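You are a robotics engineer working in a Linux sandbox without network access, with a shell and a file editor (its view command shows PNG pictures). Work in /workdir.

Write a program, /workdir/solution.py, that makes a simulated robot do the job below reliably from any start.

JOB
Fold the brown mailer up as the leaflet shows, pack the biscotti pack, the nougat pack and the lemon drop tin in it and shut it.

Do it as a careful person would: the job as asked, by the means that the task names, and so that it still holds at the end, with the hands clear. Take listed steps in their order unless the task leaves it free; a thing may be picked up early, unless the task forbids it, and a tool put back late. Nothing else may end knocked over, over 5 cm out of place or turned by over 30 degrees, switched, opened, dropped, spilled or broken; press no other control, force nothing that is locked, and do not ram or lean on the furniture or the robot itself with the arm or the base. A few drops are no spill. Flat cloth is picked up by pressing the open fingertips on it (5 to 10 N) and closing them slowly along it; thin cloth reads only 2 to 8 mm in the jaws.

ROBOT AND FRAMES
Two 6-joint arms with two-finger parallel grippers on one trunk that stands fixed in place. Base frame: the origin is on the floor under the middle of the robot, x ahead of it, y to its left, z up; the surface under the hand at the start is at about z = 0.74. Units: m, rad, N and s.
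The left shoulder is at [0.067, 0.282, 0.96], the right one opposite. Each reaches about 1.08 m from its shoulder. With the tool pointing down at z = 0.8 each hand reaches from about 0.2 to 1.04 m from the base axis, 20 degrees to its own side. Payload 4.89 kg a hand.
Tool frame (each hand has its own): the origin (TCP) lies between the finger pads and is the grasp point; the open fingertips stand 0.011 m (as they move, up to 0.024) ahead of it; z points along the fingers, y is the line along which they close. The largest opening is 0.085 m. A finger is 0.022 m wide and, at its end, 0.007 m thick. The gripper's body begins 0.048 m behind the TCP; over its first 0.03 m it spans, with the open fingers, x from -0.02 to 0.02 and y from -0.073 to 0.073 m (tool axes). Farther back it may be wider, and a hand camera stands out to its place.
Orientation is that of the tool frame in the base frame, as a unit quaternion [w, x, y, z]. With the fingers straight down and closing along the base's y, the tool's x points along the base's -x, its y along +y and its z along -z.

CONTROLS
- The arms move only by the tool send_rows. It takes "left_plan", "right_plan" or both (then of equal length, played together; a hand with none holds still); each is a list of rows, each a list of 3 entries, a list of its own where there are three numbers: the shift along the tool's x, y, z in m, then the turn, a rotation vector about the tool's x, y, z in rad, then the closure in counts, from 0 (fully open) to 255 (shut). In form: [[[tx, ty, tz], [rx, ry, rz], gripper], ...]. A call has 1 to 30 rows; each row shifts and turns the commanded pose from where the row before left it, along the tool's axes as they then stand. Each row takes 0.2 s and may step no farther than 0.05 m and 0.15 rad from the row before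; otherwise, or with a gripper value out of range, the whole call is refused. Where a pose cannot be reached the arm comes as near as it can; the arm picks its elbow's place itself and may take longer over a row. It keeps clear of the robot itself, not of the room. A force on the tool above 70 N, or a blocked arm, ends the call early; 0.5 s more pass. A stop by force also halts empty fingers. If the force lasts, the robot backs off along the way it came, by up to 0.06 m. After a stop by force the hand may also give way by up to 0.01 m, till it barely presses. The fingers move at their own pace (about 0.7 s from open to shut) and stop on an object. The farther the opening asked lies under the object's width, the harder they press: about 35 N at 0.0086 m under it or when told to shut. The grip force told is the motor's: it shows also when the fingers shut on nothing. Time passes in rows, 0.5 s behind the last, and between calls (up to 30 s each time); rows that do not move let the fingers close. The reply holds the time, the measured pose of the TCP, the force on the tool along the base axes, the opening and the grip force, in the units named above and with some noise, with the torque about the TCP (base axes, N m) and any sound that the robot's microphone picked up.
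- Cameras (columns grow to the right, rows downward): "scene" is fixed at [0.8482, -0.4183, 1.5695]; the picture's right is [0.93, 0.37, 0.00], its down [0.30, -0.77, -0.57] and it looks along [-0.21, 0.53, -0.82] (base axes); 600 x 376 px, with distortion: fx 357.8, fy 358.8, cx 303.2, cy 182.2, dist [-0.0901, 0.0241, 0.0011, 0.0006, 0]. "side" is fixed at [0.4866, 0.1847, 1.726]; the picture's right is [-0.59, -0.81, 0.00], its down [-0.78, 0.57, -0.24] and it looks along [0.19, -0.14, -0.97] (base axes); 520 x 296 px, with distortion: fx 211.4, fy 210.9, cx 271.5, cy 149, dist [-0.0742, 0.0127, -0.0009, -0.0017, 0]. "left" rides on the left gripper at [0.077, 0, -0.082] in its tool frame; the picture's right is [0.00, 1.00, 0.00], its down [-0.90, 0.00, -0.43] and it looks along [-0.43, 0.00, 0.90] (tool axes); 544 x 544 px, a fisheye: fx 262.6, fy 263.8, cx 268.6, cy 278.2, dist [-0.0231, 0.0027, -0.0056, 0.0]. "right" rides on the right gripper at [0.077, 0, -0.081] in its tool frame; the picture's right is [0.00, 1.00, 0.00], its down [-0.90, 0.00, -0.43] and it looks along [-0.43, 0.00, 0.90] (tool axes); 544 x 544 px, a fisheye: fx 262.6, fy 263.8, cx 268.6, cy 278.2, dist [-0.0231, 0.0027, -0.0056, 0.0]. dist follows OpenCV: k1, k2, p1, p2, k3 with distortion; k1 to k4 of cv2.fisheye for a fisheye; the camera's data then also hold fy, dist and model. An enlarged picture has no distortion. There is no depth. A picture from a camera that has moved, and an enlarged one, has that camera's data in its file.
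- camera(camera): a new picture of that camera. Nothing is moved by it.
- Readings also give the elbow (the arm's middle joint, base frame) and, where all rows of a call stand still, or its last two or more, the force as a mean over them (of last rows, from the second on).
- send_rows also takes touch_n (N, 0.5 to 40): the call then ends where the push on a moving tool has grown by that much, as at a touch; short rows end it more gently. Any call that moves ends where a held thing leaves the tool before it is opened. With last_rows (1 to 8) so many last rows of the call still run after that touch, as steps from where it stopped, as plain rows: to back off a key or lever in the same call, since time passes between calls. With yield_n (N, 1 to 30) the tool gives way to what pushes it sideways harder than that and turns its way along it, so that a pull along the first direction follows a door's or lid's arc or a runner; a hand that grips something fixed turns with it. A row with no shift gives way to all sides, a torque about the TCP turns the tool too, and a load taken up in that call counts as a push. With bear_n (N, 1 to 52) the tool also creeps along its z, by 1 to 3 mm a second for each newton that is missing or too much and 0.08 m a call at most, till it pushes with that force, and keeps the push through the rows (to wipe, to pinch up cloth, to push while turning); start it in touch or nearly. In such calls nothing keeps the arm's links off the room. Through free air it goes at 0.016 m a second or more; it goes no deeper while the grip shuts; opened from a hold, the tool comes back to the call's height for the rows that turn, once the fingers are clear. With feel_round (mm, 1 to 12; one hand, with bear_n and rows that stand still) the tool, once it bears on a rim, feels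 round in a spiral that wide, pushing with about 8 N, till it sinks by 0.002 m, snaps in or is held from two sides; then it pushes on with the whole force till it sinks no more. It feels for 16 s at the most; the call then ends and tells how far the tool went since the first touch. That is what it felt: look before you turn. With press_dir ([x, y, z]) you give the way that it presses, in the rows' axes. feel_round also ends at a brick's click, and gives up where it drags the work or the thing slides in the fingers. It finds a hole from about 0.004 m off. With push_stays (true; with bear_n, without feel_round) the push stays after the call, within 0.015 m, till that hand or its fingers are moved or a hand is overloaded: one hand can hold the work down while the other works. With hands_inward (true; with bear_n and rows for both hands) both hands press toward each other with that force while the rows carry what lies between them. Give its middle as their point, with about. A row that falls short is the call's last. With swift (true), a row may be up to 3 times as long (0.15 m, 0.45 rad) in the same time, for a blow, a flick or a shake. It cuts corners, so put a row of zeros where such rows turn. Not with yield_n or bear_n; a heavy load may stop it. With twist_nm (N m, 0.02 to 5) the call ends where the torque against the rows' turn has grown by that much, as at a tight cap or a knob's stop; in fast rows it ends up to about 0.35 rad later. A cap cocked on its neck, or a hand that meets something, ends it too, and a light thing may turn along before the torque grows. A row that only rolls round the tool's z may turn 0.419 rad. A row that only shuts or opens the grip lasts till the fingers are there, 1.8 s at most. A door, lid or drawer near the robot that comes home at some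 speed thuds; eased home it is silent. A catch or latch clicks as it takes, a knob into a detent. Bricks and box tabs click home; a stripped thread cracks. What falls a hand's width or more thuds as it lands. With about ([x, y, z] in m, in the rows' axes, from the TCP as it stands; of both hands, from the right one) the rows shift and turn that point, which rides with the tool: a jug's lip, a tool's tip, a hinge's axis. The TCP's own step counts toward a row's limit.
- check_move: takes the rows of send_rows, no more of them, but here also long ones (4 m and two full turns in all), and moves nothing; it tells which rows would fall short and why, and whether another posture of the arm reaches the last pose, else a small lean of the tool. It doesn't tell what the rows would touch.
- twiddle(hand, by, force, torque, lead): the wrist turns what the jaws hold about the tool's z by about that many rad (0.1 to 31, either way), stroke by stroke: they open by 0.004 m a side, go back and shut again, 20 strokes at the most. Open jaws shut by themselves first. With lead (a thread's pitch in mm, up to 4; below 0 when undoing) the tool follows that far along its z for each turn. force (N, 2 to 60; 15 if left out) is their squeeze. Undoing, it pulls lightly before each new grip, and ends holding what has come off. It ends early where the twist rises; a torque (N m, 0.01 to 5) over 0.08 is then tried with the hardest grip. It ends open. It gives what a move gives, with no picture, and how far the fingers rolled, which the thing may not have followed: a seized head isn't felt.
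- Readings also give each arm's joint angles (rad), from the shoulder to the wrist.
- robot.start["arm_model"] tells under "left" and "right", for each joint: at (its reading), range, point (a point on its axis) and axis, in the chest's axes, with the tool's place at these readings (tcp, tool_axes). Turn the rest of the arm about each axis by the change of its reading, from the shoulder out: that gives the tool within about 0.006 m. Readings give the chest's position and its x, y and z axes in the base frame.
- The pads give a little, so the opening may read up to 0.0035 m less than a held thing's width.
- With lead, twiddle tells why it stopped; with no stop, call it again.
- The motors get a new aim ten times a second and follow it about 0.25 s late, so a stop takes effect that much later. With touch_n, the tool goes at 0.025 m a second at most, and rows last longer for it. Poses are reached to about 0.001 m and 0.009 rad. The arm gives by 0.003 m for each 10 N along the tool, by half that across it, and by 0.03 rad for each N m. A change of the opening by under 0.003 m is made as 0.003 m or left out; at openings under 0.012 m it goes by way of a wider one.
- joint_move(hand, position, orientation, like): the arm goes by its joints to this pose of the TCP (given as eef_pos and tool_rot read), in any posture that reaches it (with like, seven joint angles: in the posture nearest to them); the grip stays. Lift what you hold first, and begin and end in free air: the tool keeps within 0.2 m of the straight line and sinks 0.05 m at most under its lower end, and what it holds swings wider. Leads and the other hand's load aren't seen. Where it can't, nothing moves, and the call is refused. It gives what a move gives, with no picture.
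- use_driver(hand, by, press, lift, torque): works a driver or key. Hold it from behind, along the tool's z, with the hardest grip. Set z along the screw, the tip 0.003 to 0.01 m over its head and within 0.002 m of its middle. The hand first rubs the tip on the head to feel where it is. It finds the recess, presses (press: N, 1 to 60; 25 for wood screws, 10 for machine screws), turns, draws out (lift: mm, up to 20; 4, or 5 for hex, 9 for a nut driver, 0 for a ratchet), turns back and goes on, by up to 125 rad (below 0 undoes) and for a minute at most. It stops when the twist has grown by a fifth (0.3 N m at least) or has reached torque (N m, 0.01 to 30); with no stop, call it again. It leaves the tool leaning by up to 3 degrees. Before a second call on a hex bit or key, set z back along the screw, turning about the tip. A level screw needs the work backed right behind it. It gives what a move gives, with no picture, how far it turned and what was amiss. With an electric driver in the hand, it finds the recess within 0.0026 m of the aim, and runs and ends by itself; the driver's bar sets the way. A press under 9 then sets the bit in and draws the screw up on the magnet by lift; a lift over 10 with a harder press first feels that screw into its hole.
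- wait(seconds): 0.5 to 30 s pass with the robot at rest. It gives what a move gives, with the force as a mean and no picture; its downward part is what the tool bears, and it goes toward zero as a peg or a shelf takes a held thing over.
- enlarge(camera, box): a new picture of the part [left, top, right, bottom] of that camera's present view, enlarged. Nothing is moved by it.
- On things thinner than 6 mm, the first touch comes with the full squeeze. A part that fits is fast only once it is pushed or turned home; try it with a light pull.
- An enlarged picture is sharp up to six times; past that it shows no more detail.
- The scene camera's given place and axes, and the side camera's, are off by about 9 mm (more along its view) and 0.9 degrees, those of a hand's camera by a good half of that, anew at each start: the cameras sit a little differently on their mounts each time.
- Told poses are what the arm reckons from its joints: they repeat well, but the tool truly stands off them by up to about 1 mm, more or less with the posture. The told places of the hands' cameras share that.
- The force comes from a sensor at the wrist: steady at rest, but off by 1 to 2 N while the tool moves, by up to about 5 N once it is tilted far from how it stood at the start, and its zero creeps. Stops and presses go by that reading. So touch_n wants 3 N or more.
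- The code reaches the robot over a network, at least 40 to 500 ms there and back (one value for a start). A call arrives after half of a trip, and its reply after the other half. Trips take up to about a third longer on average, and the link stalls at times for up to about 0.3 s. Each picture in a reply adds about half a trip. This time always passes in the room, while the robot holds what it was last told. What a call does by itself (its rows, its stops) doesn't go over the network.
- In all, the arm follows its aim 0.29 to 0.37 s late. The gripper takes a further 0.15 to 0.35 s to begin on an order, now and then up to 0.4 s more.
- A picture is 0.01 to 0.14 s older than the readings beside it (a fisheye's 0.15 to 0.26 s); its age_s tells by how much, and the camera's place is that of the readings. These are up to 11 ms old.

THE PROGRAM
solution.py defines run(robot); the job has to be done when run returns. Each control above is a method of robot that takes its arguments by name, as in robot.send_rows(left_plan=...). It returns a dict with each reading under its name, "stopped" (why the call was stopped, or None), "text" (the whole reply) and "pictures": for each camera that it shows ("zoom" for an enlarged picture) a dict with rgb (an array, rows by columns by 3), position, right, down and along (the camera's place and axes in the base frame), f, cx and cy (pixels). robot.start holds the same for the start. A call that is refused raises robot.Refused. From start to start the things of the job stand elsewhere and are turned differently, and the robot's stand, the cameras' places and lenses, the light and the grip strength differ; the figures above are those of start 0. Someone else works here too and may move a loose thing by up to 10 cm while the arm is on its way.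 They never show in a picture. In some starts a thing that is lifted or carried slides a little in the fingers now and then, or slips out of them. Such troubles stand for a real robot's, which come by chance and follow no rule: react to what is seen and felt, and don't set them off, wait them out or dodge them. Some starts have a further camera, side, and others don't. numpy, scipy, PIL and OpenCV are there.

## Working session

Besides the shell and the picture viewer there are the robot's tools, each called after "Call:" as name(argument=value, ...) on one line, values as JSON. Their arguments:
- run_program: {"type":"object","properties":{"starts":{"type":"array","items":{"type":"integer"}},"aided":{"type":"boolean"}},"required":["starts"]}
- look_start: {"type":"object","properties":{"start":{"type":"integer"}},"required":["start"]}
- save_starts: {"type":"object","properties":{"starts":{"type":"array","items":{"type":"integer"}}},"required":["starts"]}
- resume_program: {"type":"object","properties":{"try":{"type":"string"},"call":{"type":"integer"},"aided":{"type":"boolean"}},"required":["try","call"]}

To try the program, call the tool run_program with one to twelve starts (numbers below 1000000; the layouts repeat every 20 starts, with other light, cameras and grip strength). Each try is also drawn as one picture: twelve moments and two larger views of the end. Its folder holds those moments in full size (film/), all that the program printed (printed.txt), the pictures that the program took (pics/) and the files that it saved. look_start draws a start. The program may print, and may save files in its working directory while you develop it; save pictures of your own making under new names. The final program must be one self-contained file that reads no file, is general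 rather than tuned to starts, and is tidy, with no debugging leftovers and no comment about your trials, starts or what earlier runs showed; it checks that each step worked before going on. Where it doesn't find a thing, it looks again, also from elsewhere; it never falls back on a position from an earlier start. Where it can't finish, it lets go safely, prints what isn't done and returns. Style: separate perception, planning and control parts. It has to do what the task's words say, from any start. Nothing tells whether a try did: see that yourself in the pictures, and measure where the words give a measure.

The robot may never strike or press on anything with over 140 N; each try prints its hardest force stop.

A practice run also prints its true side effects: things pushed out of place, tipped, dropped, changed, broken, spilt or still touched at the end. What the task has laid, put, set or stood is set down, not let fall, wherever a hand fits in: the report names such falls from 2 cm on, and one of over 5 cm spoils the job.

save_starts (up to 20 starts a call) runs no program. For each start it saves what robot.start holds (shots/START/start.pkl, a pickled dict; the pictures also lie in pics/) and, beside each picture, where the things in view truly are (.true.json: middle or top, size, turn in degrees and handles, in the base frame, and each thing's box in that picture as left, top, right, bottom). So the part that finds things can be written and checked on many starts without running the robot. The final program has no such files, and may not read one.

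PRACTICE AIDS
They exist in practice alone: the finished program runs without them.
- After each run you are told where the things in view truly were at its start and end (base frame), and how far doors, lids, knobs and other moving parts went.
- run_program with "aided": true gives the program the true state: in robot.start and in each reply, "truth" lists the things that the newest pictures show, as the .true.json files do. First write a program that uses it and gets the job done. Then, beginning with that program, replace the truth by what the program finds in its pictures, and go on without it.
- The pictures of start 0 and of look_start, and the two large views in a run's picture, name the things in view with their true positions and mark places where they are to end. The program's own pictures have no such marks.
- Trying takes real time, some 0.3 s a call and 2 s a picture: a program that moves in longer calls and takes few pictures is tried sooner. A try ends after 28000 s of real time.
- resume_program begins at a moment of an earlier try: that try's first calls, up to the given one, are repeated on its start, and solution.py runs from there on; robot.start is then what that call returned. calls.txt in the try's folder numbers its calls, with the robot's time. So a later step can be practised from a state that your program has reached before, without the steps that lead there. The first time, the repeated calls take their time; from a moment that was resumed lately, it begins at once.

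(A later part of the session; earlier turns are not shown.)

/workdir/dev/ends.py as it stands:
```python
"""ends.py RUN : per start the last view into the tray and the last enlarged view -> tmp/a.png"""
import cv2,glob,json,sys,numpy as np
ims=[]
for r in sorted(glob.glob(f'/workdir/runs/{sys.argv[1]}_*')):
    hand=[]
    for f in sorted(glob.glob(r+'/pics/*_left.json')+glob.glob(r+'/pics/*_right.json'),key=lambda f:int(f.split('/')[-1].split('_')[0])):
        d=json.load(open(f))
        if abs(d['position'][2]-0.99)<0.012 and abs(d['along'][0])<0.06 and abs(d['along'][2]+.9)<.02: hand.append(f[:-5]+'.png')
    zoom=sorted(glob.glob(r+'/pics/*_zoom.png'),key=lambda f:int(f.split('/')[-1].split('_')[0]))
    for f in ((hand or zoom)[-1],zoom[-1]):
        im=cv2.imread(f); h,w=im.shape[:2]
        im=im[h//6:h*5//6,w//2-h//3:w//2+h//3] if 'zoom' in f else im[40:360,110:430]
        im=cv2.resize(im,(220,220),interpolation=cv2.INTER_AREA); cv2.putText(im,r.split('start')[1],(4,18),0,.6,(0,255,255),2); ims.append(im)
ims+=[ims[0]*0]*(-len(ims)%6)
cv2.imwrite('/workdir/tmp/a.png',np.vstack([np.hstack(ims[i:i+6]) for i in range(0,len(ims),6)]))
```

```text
truly, at the end (base frame, m): brown mailer middle [0.501, 0.0, 0.741], turned -88.0 degrees; biscotti pack middle [0.499, 0.027, 0.754], turned -88.0 degrees; brown mailer inside top [0.505, 0.0, 0.743], turned -88.0 degrees; nougat pack middle [0.498, 0.025, 0.774], turned 92.0 degrees; lemon drop tin middle [0.501, -0.058, 0.753], turned 177.0 degrees; brown mailer right wall top middle [0.504, -0.095, 0.799], turned to 92.8 degrees (shut 90.0, open 0.0); brown mailer left wall top middle [0.499, 0.095, 0.799], turned to 93.5 degrees (shut 90.0, open 0.0); brown mailer right front ear middle [0.474, -0.096, 0.769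], turned to 89.5 degrees (shut 90.0, open 0.0); brown mailer right outer wall middle [0.505, -0.098, 0.771], turned to 89.5 degrees (shut 90.0, open 0.0); brown mailer left outer wall middle [0.498, 0.099, 0.771], turned to 89.5 degrees (shut 90.0, open 0.0); brown mailer left front ear middle [0.468, 0.094, 0.769], turned to 89.5 degrees (shut 90.0, open 0.0); brown mailer right lid wing middle [0.505, -0.087, 0.776], turned to 89.0 degrees (shut 90.0, open 0.0); brown mailer right inner wall middle [0.504, -0.091, 0.771], turned to 86.5 degrees (shut 90.0, open 0.0); brown mailer left lid wing middle [0.5, 0.087, 0.776], turned to 90.0 degrees (shut 90.0, open 0.0); brown mailer left inner wall middle [0.499, 0.092, 0.771], turned to 85.8 degrees (shut 90.0, open 0.0); brown mailer left back ear middle [0.528, 0.096, 0.769], turned to 89.5 degrees (shut 90.0, open 0.0)
truly, parts that move: brown mailer right inner wall turns from 90 (shut) to 0 (open) degrees: 0 at the start, 0 to 109.5 on the way, 86.5 at the end; brown mailer right wall top turns from 90 (shut) to 0 (open) degrees: 0 at the start, 0 to 95 on the way, 92.8 at the end; brown mailer right outer wall turns from 90 (shut) to 0 (open) degrees: -0 at the start, -0 to 90.4 on the way, 89.5 at the end; brown mailer right front ear turns from 90 (shut) to 0 (open) degrees: -0 at the start, -8 to 151.3 on the way, 89.5 at the end; brown mailer left lid wing turns from 90 (shut) to 0 (open) degrees: 0 at the start, 0 to 152.5 on the way, 90 at the end; brown mailer right back ear turns from 90 (shut) to 0 (open) degrees: 0 at the start, -1 to 144.4 on the way, 89.5 at the end; brown mailer left back ear turns from 90 (shut) to 0 (open) degrees: 0 at the start, -1 to 147.5 on the way, 89.5 at the end; brown mailer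 left inner wall turns from 90 (shut) to 0 (open) degrees: 0 at the start, -1.4 to 107.5 on the way, 85.8 at the end
The mailer is folded, packed and shut.

start 1033: the program ran to its end; ended at 865 s after 572 calls; force stops 0; side effects: none; picture: runs/079_start1033/film.png
truly, at the start (base frame, m): brown mailer middle [0.665, 0.106, 0.741], turned -78.0 degrees; biscotti pack middle [0.563, 0.378, 0.751], turned 152.0 degrees; brown mailer inside top [0.669, 0.106, 0.743], turned -78.0 degrees; nougat pack middle [0.751, 0.323, 0.749], turned -141.0 degrees; lemon drop tin middle [0.615, -0.166, 0.75], turned 94.0 degrees; brown mailer right inner wall middle [0.704, -0.082, 0.741], turned to 0.0 degrees (shut 90.0, open 0.0); brown mailer right wall top middle [0.698, -0.051, 0.741], turned to 0.0 degrees (shut 90.0, open 0.0); brown mailer right outer wall middle [0.691, -0.019, 0.741], turned to -0.0 degrees (shut 90.0, open 0.0); brown mailer right front ear middle [0.609, -0.027, 0.741], turned to -0.0 degrees (shut 90.0, open 0.0); brown mailer right back ear middle [0.769, 0.006, 0.741], turned to 0.0 degrees (shut 90.0, open 0.0); brown mailer left inner wall middle [0.626, 0.293, 0.741], turned to 0.0 degrees (shut 90.0, open 0.0); brown mailer left wall top middle [0.632, 0.262, 0.741], turned to 0.0 degrees (shut 90.0, open 0.0); brown mailer left outer wall middle [0.639, 0.23, 0.741], turned to -0.0 degrees (shut 90.0, open 0.0); brown mailer left back ear middle [0.721, 0.238, 0.741], turned to 0.0 degrees (shut 90.0, open 0.0); brown mailer right lid wing middle [0.849, 0.033, 0.741], turned to 0.0 degrees (shut 90.0, open 0.0); brown mailer left front ear middle [0.561, 0.205, 0.741], turned to -0.0 degrees (shut 90.0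, open 0.0)
truly, at the end (base frame, m): brown mailer middle [0.567, -0.003, 0.741], turned -89.0 degrees; biscotti pack middle [0.567, 0.022, 0.754], turned 91.0 degrees; brown mailer inside top [0.571, -0.003, 0.743], turned -89.0 degrees; nougat pack middle [0.566, 0.021, 0.774], turned 90.0 degrees; lemon drop tin middle [0.567, -0.06, 0.753], turned 96.0 degrees; brown mailer right wall top middle [0.569, -0.098, 0.799], turned to 92.9 degrees (shut 90.0, open 0.0); brown mailer left wall top middle [0.566, 0.092, 0.799], turned to 93.4 degrees (shut 90.0, open 0.0); brown mailer right front ear middle [0.538, -0.098, 0.769], turned to 89.5 degrees (shut 90.0, open 0.0); brown mailer right outer wall middle [0.569, -0.101, 0.771], turned to 89.5 degrees (shut 90.0, open 0.0); brown mailer left outer wall middle [0.566, 0.096, 0.771], turned to 89.5 degrees (shut 90.0, open 0.0); brown mailer left front ear middle [0.536, 0.092, 0.769], turned to 89.5 degrees (shut 90.0, open 0.0); brown mailer right lid wing middle [0.569, -0.09, 0.776], turned to 89.0 degrees (shut 90.0, open 0.0); brown mailer left lid wing middle [0.567, 0.085, 0.776], turned to 89.1 degrees (shut 90.0, open 0.0); brown mailer right inner wall middle [0.569, -0.094, 0.771], turned to 86.4 degrees (shut 90.0, open 0.0); brown mailer left inner wall middle [0.566, 0.089, 0.771], turned to 85.9 degrees (shut 90.0, open 0.0); brown mailer left back ear middle [0.596, 0.093, 0.769], turned to 89.5 degrees (shut 90.0, open 0.0)
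truly, parts that move: brown mailer right inner wall turns from 90 (shut) to 0 (open) degrees: 0 at the start, 0 to 102.7 on the way, 86.4 at the end; brown mailer right wall top turns from 90 (shut) to 0 (open) degrees: 0 at the start, 0 to 95 on the way, 92.9 at the end; brown mailer right outer wall turns from 90 (shut) to 0 (open) degrees: -0 at the start, -0 to 90.4 on the way, 89.5 at the end; brown mailer right front ear turns from 90 (shut) to 0 (open) degrees: -0 at the start, -8.3 to 148.2 on the way, 89.5 at the end; brown mailer right back ear turns from 90 (shut) to 0 (open) degrees: 0 at the start, -1.3 to 143.2 on the way, 89.5 at the end; brown mailer left inner wall turns from 90 (shut) to 0 (open) degrees: 0 at the start, -1.2 to 99.4 on the way, 85.9 at the end; brown mailer left wall top turns from 90 (shut) to 0 (open) degrees: 0 at the start, -1.6 to 98.2 on the way, 93.4 at the end; brown mailer left outer wall turns from 90 (shut) to 0 (open) degrees: -0 at the start, -6.7 to 90.4 on the way, 89.5 at the end
The mailer is folded, packed and shut.

start 1034: the program ran to its end; ended at 816 s after 518 calls; force stops 0; side effects: none; picture: runs/079_start1034/film.png
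truly, at the start (base frame, m): brown mailer middle [0.603, -0.061, 0.741], turned -94.0 degrees; biscotti pack middle [0.499, 0.212, 0.751], turned -28.0 degrees; brown mailer inside top [0.607, -0.061, 0.743], turned -94.0 degrees; nougat pack middle [0.679, 0.192, 0.749], turned -55.0 degrees; lemon drop tin middle [0.482, -0.338, 0.75], turned 53.0 degrees; brown mailer right inner wall middle [0.59, -0.252, 0.741], turned to 0.0 degrees (shut 90.0, open 0.0); brown mailer right wall top middle [0.592, -0.22, 0.741], turned to 0.0 degrees (shut 90.0, open 0.0); brown mailer right back ear middle [0.676, -0.185, 0.741], turned to 0.0 degrees (shut 90.0, open 0.0); brown mailer right outer wall middle [0.594, -0.188, 0.741], turned to -0.0 degrees (shut 90.0, open 0.0); brown mailer right lid wing middle [0.76, -0.18, 0.741], turned to 0.0 degrees (shut 90.0, open 0.0); brown mailer right front ear middle [0.513, -0.173, 0.741], turned to -0.0 degrees (shut 90.0, open 0.0); brown mailer left inner wall middle [0.617, 0.13, 0.741], turned to 0.0 degrees (shut 90.0, open 0.0); brown mailer back wall middle [0.686, -0.067, 0.741], turned to -0.0 degrees (shut 90.0, open 0.0); brown mailer left wall top middle [0.614, 0.099, 0.741], turned to 0.0 degrees (shut 90.0, open 0.0); brown mailer lid middle [0.767, -0.072, 0.741], turned to -0.0 degrees (shut 90.0, open 0.0); brown mailer left outer wall middle [0.612, 0.066, 0.741], turned to -0.0 degrees (shut 90.0, open 0.0)
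truly, at the end (base frame, m): brown mailer middle [0.567, -0.002, 0.741], turned -87.0 degrees; biscotti pack middle [0.565, 0.021, 0.754], turned -87.0 degrees; brown mailer inside top [0.571, -0.001, 0.743], turned -87.0 degrees; nougat pack middle [0.564, 0.023, 0.774], turned -87.0 degrees; lemon drop tin middle [0.57, -0.06, 0.753], turned 103.0 degrees; brown mailer left wall top middle [0.562, 0.093, 0.799], turned to 93.2 degrees (shut 90.0, open 0.0); brown mailer right wall top middle [0.573, -0.097, 0.799], turned to 92.7 degrees (shut 90.0, open 0.0); brown mailer right front ear middle [0.542, -0.098, 0.769], turned to 89.5 degrees (shut 90.0, open 0.0); brown mailer left outer wall middle [0.562, 0.097, 0.771], turned to 89.5 degrees (shut 90.0, open 0.0); brown mailer right outer wall middle [0.573, -0.1, 0.771], turned to 89.5 degrees (shut 90.0, open 0.0); brown mailer left front ear middle [0.532, 0.092, 0.769], turned to 89.5 degrees (shut 90.0, open 0.0); brown mailer left lid wing middle [0.563, 0.085, 0.776], turned to 89.6 degrees (shut 90.0, open 0.0); brown mailer left inner wall middle [0.562, 0.09, 0.771], turned to 86.1 degrees (shut 90.0, open 0.0); brown mailer right lid wing middle [0.573, -0.089, 0.776], turned to 89.1 degrees (shut 90.0, open 0.0); brown mailer right inner wall middle [0.573, -0.093, 0.771], turned to 86.6 degrees (shut 90.0, open 0.0); brown mailer left back ear middle [0.592, 0.095, 0.769], turned to 89.5 degrees (shut 90.0, open 0.0)
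truly, parts that move: brown mailer right inner wall turns from 90 (shut) to 0 (open) degrees: 0 at the start, 0 to 110.9 on the way, 86.6 at the end; brown mailer right wall top turns from 90 (shut) to 0 (open) degrees: 0 at the start, 0 to 95 on the way, 92.7 at the end; brown mailer right back ear turns from 90 (shut) to 0 (open) degrees: 0 at the start, -0.8 to 143.1 on the way, 89.5 at the end; brown mailer right outer wall turns from 90 (shut) to 0 (open) degrees: -0 at the start, -0 to 90.4 on the way, 89.5 at the end; brown mailer right lid wing turns from 90 (shut) to 0 (open) degrees: 0 at the start, 0 to 151.2 on the way, 89.1 at the end; brown mailer right front ear turns from 90 (shut) to 0 (open) degrees: -0 at the start, -7.9 to 150.1 on the way, 89.5 at the end; brown mailer left inner wall turns from 90 (shut) to 0 (open) degrees: 0 at the start, -1 to 107.8 on the way, 86.1 at the end; brown mailer back wall turns from 90 (shut) to 0 (open) degrees: -0 at the start, -0 to 91.2 on the way, 91.1 at the end
The mailer is folded, packed and shut.

start 1037: the program ran to its end; ended at 979 s after 538 calls; force stops 0; side effects: none; picture: runs/079_start1037/film.png
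truly, at the start (base frame, m): brown mailer middle [0.564, 0.042, 0.741], turned -82.0 degrees; biscotti pack middle [0.675, 0.276, 0.751], turned 78.0 degrees; brown mailer inside top [0.568, 0.042, 0.743], turned -82.0 degrees; nougat pack middle [0.77, 0.226, 0.749], turned -71.0 degrees; lemon drop tin middle [0.57, -0.272, 0.75], turned -41.0 degrees; brown mailer left inner wall middle [0.538, 0.232, 0.741], turned to 0.0 degrees (shut 90.0, open 0.0); brown mailer left wall top middle [0.542, 0.2, 0.741], turned to 0.0 degrees (shut 90.0, open 0.0); brown mailer right inner wall middle [0.59, -0.148, 0.741], turned to 0.0 degrees (shut 90.0, open 0.0); brown mailer right wall top middle [0.586, -0.117, 0.741], turned to 0.0 degrees (shut 90.0, open 0.0); brown mailer right outer wall middle [0.581, -0.085, 0.741], turned to -0.0 degrees (shut 90.0, open 0.0); brown mailer left outer wall middle [0.547, 0.168, 0.741], turned to -0.0 degrees (shut 90.0, open 0.0); brown mailer left back ear middle [0.629, 0.17, 0.741], turned to 0.0 degrees (shut 90.0, open 0.0); brown mailer right back ear middle [0.661, -0.065, 0.741], turned to 0.0 degrees (shut 90.0, open 0.0); brown mailer right front ear middle [0.499, -0.087, 0.741], turned to -0.0 degrees (shut 90.0, open 0.0); brown mailer left front ear middle [0.467, 0.148, 0.741], turned to -0.0 degrees (shut 90.0, open 0.0); brown mailer left lid wing middle [0.713, 0.171, 0.741], turned to 0.0 degrees (shut 90.0, open 0.0)
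truly, at the end (base frame, m): brown mailer middle [0.562, 0.002, 0.741], turned -90.0 degrees; biscotti pack middle [0.561, 0.026, 0.754], turned 90.0 degrees; brown mailer inside top [0.566, 0.002, 0.743], turned -90.0 degrees; nougat pack middle [0.56, 0.026, 0.774], turned -90.0 degrees; lemon drop tin middle [0.561, -0.056, 0.753], turned -40.0 degrees; brown mailer right wall top middle [0.562, -0.093, 0.799], turned to 92.9 degrees (shut 90.0, open 0.0); brown mailer left wall top middle [0.562, 0.097, 0.799], turned to 93.1 degrees (shut 90.0, open 0.0); brown mailer right front ear middle [0.532, -0.093, 0.769], turned to 89.5 degrees (shut 90.0, open 0.0); brown mailer right outer wall middle [0.562, -0.096, 0.771], turned to 89.5 degrees (shut 90.0, open 0.0); brown mailer left front ear middle [0.531, 0.097, 0.769], turned to 89.5 degrees (shut 90.0, open 0.0); brown mailer left outer wall middle [0.562, 0.101, 0.771], turned to 89.5 degrees (shut 90.0, open 0.0); brown mailer right lid wing middle [0.563, -0.085, 0.776], turned to 90.3 degrees (shut 90.0, open 0.0); brown mailer right inner wall middle [0.562, -0.089, 0.771], turned to 86.3 degrees (shut 90.0, open 0.0); brown mailer left lid wing middle [0.563, 0.089, 0.776], turned to 89.0 degrees (shut 90.0, open 0.0); brown mailer left inner wall middle [0.562, 0.093, 0.771], turned to 86.2 degrees (shut 90.0, open 0.0); brown mailer right back ear middle [0.592, -0.093, 0.769], turned to 89.5 degrees (shut 90.0, open 0.0)
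truly, parts that move: brown mailer left inner wall turns from 90 (shut) to 0 (open) degrees: 0 at the start, -1.3 to 107.6 on the way, 86.2 at the end; brown mailer left wall top turns from 90 (shut) to 0 (open) degrees: 0 at the start, -1.7 to 98.2 on the way, 93.1 at the end; brown mailer right inner wall turns from 90 (shut) to 0 (open) degrees: 0 at the start, 0 to 110.6 on the way, 86.3 at the end; brown mailer right wall top turns from 90 (shut) to 0 (open) degrees: 0 at the start, 0 to 95 on the way, 92.9 at the end; brown mailer right outer wall turns from 90 (shut) to 0 (open) degrees: -0 at the start, -0 to 90.4 on the way, 89.5 at the end; brown mailer left outer wall turns from 90 (shut) to 0 (open) degrees: -0 at the start, -5.8 to 90.4 on the way, 89.5 at the end; brown mailer left back ear turns from 90 (shut) to 0 (open) degrees: 0 at the start, -0.8 to 147.9 on the way, 89.5 at the end; brown mailer right back ear turns from 90 (shut) to 0 (open) degrees: 0 at the start, -0.8 to 143.6 on the way, 89.5 at the end
The mailer is folded, packed and shut.

start 1038: the program ran to its end; ended at 951 s after 519 calls; force stops 0; side effects: none; picture: runs/079_start1038/film.png
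truly, at the start (base frame, m): brown mailer middle [0.635, -0.072, 0.741], turned -94.0 degrees; biscotti pack middle [0.548, 0.277, 0.751], turned -170.0 degrees; brown mailer inside top [0.639, -0.072, 0.743], turned -94.0 degrees; nougat pack middle [0.762, 0.211, 0.749], turned 21.0 degrees; lemon drop tin middle [0.506, -0.341, 0.75], turned -153.0 degrees; brown mailer right inner wall middle [0.622, -0.263, 0.741], turned to 0.0 degrees (shut 90.0, open 0.0); brown mailer left inner wall middle [0.648, 0.12, 0.741], turned to 0.0 degrees (shut 90.0, open 0.0); brown mailer right wall top middle [0.624, -0.231, 0.741], turned to 0.0 degrees (shut 90.0, open 0.0); brown mailer left wall top middle [0.646, 0.088, 0.741], turned to 0.0 degrees (shut 90.0, open 0.0); brown mailer right outer wall middle [0.626, -0.199, 0.741], turned to -0.0 degrees (shut 90.0, open 0.0); brown mailer right back ear middle [0.708, -0.195, 0.741], turned to 0.0 degrees (shut 90.0, open 0.0); brown mailer left outer wall middle [0.643, 0.056, 0.741], turned to -0.0 degrees (shut 90.0, open 0.0); brown mailer left front ear middle [0.561, 0.052, 0.741], turned to -0.0 degrees (shut 90.0, open 0.0); brown mailer right front ear middle [0.545, -0.184, 0.741], turned to -0.0 degrees (shut 90.0, open 0.0); brown mailer right lid wing middle [0.792, -0.191, 0.741], turned to 0.0 degrees (shut 90.0, open 0.0); brown mailer left back ear middle [0.724, 0.041, 0.741], turned to 0.0 degrees (shut 90.0, open 0.0)
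truly, at the end (base frame, m): brown mailer middle [0.56, 0.001, 0.741], turned -90.0 degrees; biscotti pack middle [0.559, 0.025, 0.754], turned 90.0 degrees; brown mailer inside top [0.564, 0.001, 0.743], turned -90.0 degrees; nougat pack middle [0.559, 0.024, 0.774], turned -90.0 degrees; lemon drop tin middle [0.56, -0.056, 0.753], turned -105.0 degrees; brown mailer right wall top middle [0.561, -0.094, 0.799], turned to 93.0 degrees (shut 90.0, open 0.0); brown mailer left wall top middle [0.56, 0.097, 0.799], turned to 93.3 degrees (shut 90.0, open 0.0); brown mailer right front ear middle [0.53, -0.094, 0.769], turned to 89.5 degrees (shut 90.0, open 0.0); brown mailer right outer wall middle [0.561, -0.097, 0.771], turned to 89.5 degrees (shut 90.0, open 0.0); brown mailer left outer wall middle [0.56, 0.1, 0.771], turned to 89.5 degrees (shut 90.0, open 0.0); brown mailer left front ear middle [0.529, 0.096, 0.769], turned to 89.5 degrees (shut 90.0, open 0.0); brown mailer right lid wing middle [0.561, -0.085, 0.776], turned to 90.7 degrees (shut 90.0, open 0.0); brown mailer right inner wall middle [0.561, -0.09, 0.771], turned to 86.3 degrees (shut 90.0, open 0.0); brown mailer left lid wing middle [0.561, 0.089, 0.776], turned to 88.9 degrees (shut 90.0, open 0.0); brown mailer left inner wall middle [0.56, 0.093, 0.771], turned to 86.0 degrees (shut 90.0, open 0.0); brown mailer right back ear middle [0.591, -0.094, 0.769], turned to 89.5 degrees (shut 90.0, open 0.0)
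truly, parts that move: brown mailer right inner wall turns from 90 (shut) to 0 (open) degrees: 0 at the start, 0 to 107.1 on the way, 86.3 at the end; brown mailer left inner wall turns from 90 (shut) to 0 (open) degrees: 0 at the start, -1.5 to 101.4 on the way, 86 at the end; brown mailer right wall top turns from 90 (shut) to 0 (open) degrees: 0 at the start, 0 to 94.9 on the way, 93 at the end; brown mailer left wall top turns from 90 (shut) to 0 (open) degrees: 0 at the start, -2 to 98.1 on the way, 93.3 at the end; brown mailer right outer wall turns from 90 (shut) to 0 (open) degrees: -0 at the start, -0 to 90.4 on the way, 89.5 at the end; brown mailer right back ear turns from 90 (shut) to 0 (open) degrees: 0 at the start, -1.1 to 143.6 on the way, 89.5 at the end; brown mailer left outer wall turns from 90 (shut) to 0 (open) degrees: -0 at the start, -7.2 to 90.4 on the way, 89.5 at the end; brown mailer left front ear turns from 90 (shut) to 0 (open) degrees: -0 at the start, -8.7 to 149.6 on the way, 89.5 at the end
The mailer is folded, packed and shut.

start 1040: the program ran to its end; ended at 916 s after 566 calls; force stops 0; side effects: none; picture: runs/079_start1040/film.png
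truly, at the start (base frame, m): brown mailer middle [0.639, -0.028, 0.741], turned 56.0 degrees; biscotti pack middle [0.522, 0.213, 0.751], turned 3.0 degrees; brown mailer inside top [0.636, -0.025, 0.743], turned 56.0 degrees; nougat pack middle [0.718, 0.262, 0.749], turned -99.0 degrees; lemon drop tin middle [0.705, -0.239, 0.75], turned 160.0 degrees; brown mailer right lid wing middle [0.563, 0.155, 0.741], turned to 0.0 degrees (shut 90.0, open 0.0); brown mailer left wall top middle [0.549, -0.16, 0.741], turned to 0.0 degrees (shut 90.0, open 0.0); brown mailer left outer wall middle [0.567, -0.133, 0.741], turned to -0.0 degrees (shut 90.0, open 0.0); brown mailer left inner wall middle [0.531, -0.186, 0.741], turned to 0.0 degrees (shut 90.0, open 0.0); brown mailer left front ear middle [0.64, -0.172, 0.741], turned to -0.0 degrees (shut 90.0, open 0.0); brown mailer right back ear middle [0.638, 0.116, 0.741], turned to 0.0 degrees (shut 90.0, open 0.0); brown mailer left back ear middle [0.505, -0.08, 0.741], turned to 0.0 degrees (shut 90.0, open 0.0); brown mailer tuck flap middle [0.439, 0.109, 0.741], turned to -0.0 degrees (shut 90.0, open 0.0); brown mailer lid middle [0.503, 0.065, 0.741], turned to -0.0 degrees (shut 90.0, open 0.0); brown mailer front wall middle [0.707, -0.074, 0.741], turned to 0.0 degrees (shut 90.0, open 0.0); brown mailer back wall middle [0.57, 0.019, 0.741], turned to -0.0 degrees (shut 90.0, open 0.0)
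truly, at the end (base frame, m): brown mailer middle [0.564, 0.0, 0.741], turned -86.0 degrees; biscotti pack middle [0.561, 0.024, 0.754], turned -86.0 degrees; brown mailer inside top [0.568, 0.001, 0.743], turned -86.0 degrees; nougat pack middle [0.562, 0.024, 0.774], turned -86.0 degrees; lemon drop tin middle [0.567, -0.059, 0.753], turned 165.0 degrees; brown mailer left wall top middle [0.558, 0.095, 0.799], turned to 93.3 degrees (shut 90.0, open 0.0); brown mailer right wall top middle [0.57, -0.095, 0.799], turned to 92.8 degrees (shut 90.0, open 0.0); brown mailer right front ear middle [0.54, -0.097, 0.769], turned to 89.5 degrees (shut 90.0, open 0.0); brown mailer left outer wall middle [0.558, 0.099, 0.771], turned to 89.5 degrees (shut 90.0, open 0.0); brown mailer right outer wall middle [0.571, -0.098, 0.771], turned to 89.5 degrees (shut 90.0, open 0.0); brown mailer left front ear middle [0.528, 0.093, 0.769], turned to 89.5 degrees (shut 90.0, open 0.0); brown mailer left lid wing middle [0.559, 0.088, 0.776], turned to 88.9 degrees (shut 90.0, open 0.0); brown mailer right lid wing middle [0.571, -0.087, 0.776], turned to 89.1 degrees (shut 90.0, open 0.0); brown mailer left inner wall middle [0.558, 0.091, 0.771], turned to 86.0 degrees (shut 90.0, open 0.0); brown mailer right inner wall middle [0.57, -0.091, 0.771], turned to 86.5 degrees (shut 90.0, open 0.0); brown mailer left back ear middle [0.588, 0.097, 0.769], turned to 89.5 degrees (shut 90.0, open 0.0)
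truly, parts that move: brown mailer right lid wing turns from 90 (shut) to 0 (open) degrees: 0 at the start, 0 to 150.8 on the way, 89.1 at the end; brown mailer left wall top turns from 90 (shut) to 0 (open) degrees: 0 at the start, -1.2 to 98.2 on the way, 93.3 at the end; brown mailer left outer wall turns from 90 (shut) to 0 (open) degrees: -0 at the start, -5.9 to 90.4 on the way, 89.5 at the end; brown mailer left inner wall turns from 90 (shut) to 0 (open) degrees: 0 at the start, -0.8 to 100 on the way, 86 at the end; brown mailer left front ear turns from 90 (shut) to 0 (open) degrees: -0 at the start, -8.4 to 150 on the way, 89.5 at the end; brown mailer right back ear turns from 90 (shut) to 0 (open) degrees: 0 at the start, -0.7 to 143.1 on the way, 89.5 at the end; brown mailer left back ear turns from 90 (shut) to 0 (open) degrees: 0 at the start, -0.7 to 146.4 on the way, 89.5 at the end; brown mailer tuck flap turns from 90 (shut) to 0 (open) degrees: -0 at the start, -1.4 to 117.3 on the way, 88.2 at the end
While trying to bring the blank to the workplace: the nougat pack slipped from the left hand.
The mailer is folded, packed and shut.

start 1051: the program ran to its end; ended at 967 s after 591 calls; force stops 0; side effects: none; picture: runs/079_start1051/film.png
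truly, at the start (base frame, m): brown mailer middle [0.688, -0.001, 0.741], turned -109.0 degrees; biscotti pack middle [0.594, 0.445, 0.751], turned 137.0 degrees; brown mailer inside top [0.692, -0.002, 0.743], turned -109.0 degrees; nougat pack middle [0.833, 0.305, 0.749], turned 92.0 degrees; lemon drop tin middle [0.745, -0.272, 0.75], turned -124.0 degrees; brown mailer right front ear middle [0.572, -0.087, 0.741], turned to -0.0 degrees (shut 90.0, open 0.0); brown mailer right inner wall middle [0.626, -0.182, 0.741], turned to 0.0 degrees (shut 90.0, open 0.0); brown mailer right wall top middle [0.636, -0.152, 0.741], turned to 0.0 degrees (shut 90.0, open 0.0); brown mailer right outer wall middle [0.647, -0.122, 0.741], turned to -0.0 degrees (shut 90.0, open 0.0); brown mailer right back ear middle [0.727, -0.139, 0.741], turned to 0.0 degrees (shut 90.0, open 0.0); brown mailer front wall middle [0.609, 0.026, 0.741], turned to 0.0 degrees (shut 90.0, open 0.0); brown mailer left front ear middle [0.648, 0.138, 0.741], turned to -0.0 degrees (shut 90.0, open 0.0); brown mailer back wall middle [0.767, -0.027, 0.741], turned to -0.0 degrees (shut 90.0, open 0.0); brown mailer right lid wing middle [0.809, -0.156, 0.741], turned to 0.0 degrees (shut 90.0, open 0.0); brown mailer left inner wall middle [0.749, 0.181, 0.741], turned to 0.0 degrees (shut 90.0, open 0.0); brown mailer left wall top middle [0.739, 0.151, 0.741], turned to 0.0 degrees (shut 90.0, open 0.0)
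truly, at the end (base frame, m): brown mailer middle [0.566, 0.001, 0.741], turned -89.0 degrees; biscotti pack middle [0.565, 0.024, 0.754], turned 91.0 degrees; brown mailer inside top [0.57, 0.001, 0.743], turned -89.0 degrees; nougat pack middle [0.564, 0.025, 0.774], turned 90.0 degrees; lemon drop tin middle [0.566, -0.058, 0.753], turned -123.0 degrees; brown mailer right wall top middle [0.568, -0.094, 0.799], turned to 92.5 degrees (shut 90.0, open 0.0); brown mailer left wall top middle [0.565, 0.096, 0.799], turned to 93.3 degrees (shut 90.0, open 0.0); brown mailer right front ear middle [0.537, -0.094, 0.769], turned to 89.5 degrees (shut 90.0, open 0.0); brown mailer right outer wall middle [0.568, -0.097, 0.771], turned to 89.5 degrees (shut 90.0, open 0.0); brown mailer left outer wall middle [0.565, 0.1, 0.771], turned to 89.5 degrees (shut 90.0, open 0.0); brown mailer left front ear middle [0.534, 0.096, 0.769], turned to 89.5 degrees (shut 90.0, open 0.0); brown mailer right lid wing middle [0.569, -0.086, 0.776], turned to 90.6 degrees (shut 90.0, open 0.0); brown mailer right inner wall middle [0.568, -0.09, 0.771], turned to 86.7 degrees (shut 90.0, open 0.0); brown mailer left lid wing middle [0.565, 0.089, 0.776], turned to 88.9 degrees (shut 90.0, open 0.0); brown mailer left inner wall middle [0.565, 0.093, 0.771], turned to 86.0 degrees (shut 90.0, open 0.0); brown mailer right back ear middle [0.598, -0.093, 0.769], turned to 89.5 degrees (shut 90.0, open 0.0)
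truly, parts that move: brown mailer right front ear turns from 90 (shut) to 0 (open) degrees: -0 at the start, -8.5 to 148.5 on the way, 89.5 at the end; brown mailer right inner wall turns from 90 (shut) to 0 (open) degrees: 0 at the start, 0 to 111.2 on the way, 86.7 at the end; brown mailer right wall top turns from 90 (shut) to 0 (open) degrees: 0 at the start, 0 to 95 on the way, 92.5 at the end; brown mailer right outer wall turns from 90 (shut) to 0 (open) degrees: -0 at the start, -0 to 90.4 on the way, 89.5 at the end; brown mailer right back ear turns from 90 (shut) to 0 (open) degrees: 0 at the start, -0.9 to 144.8 on the way, 89.5 at the end; brown mailer front wall turns from 90 (shut) to 0 (open) degrees: 0 at the start, 0 to 140.5 on the way, 89.3 at the end; brown mailer left front ear turns from 90 (shut) to 0 (open) degrees: -0 at the start, -8.5 to 147.8 on the way, 89.5 at the end; brown mailer back wall turns from 90 (shut) to 0 (open) degrees: -0 at the start, -0 to 91.2 on the way, 91.1 at the end
While trying to pack the biscotti pack: the biscotti pack slipped from the left hand.
While trying to pack the nougat pack: the nougat pack slipped from the left hand.
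The mailer is folded, packed and shut.
```

```bash
cd /workdir; python3 dev/ends.py 079
```

```text
(no output)
```

View /workdir/tmp/a.png

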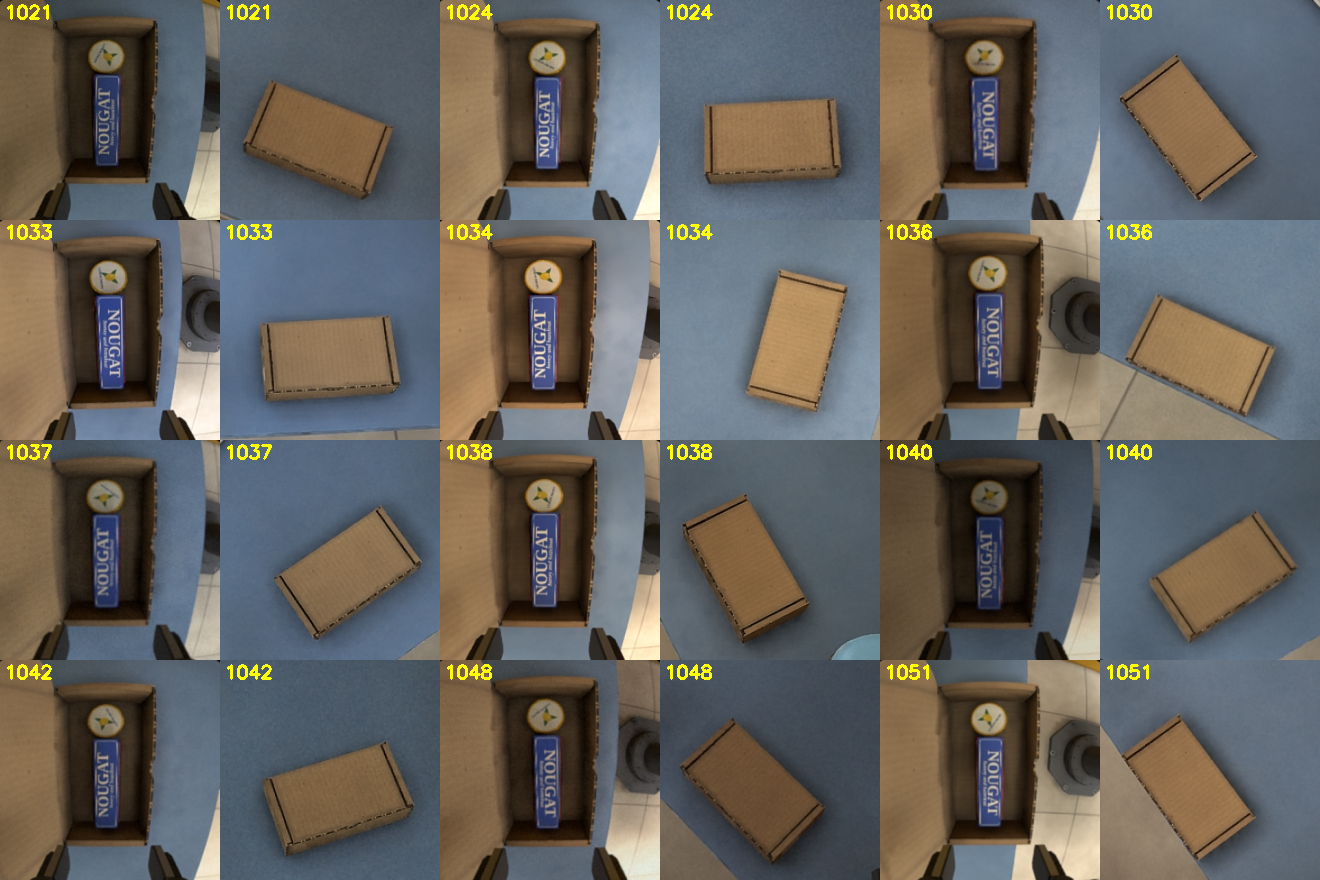

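```bash
cd /workdir && cmp solution.py bak/solution_078.py && echo same; grep -nE "open\(|truth|pickle|import " solution.py; awk 'length>135' solution.py | wc -l; for r in runs/076_* runs/079_*; do ls $r/pics | grep -q side || echo "no side: $r"; done
```

```text
same
6:import itertools
7:import re
8:from contextlib import suppress
9:from functools import partial
11:import cv2
12:import numpy as np
13:from scipy.ndimage import map_coordinates
14:from scipy.spatial.transform import Rotation
0
```

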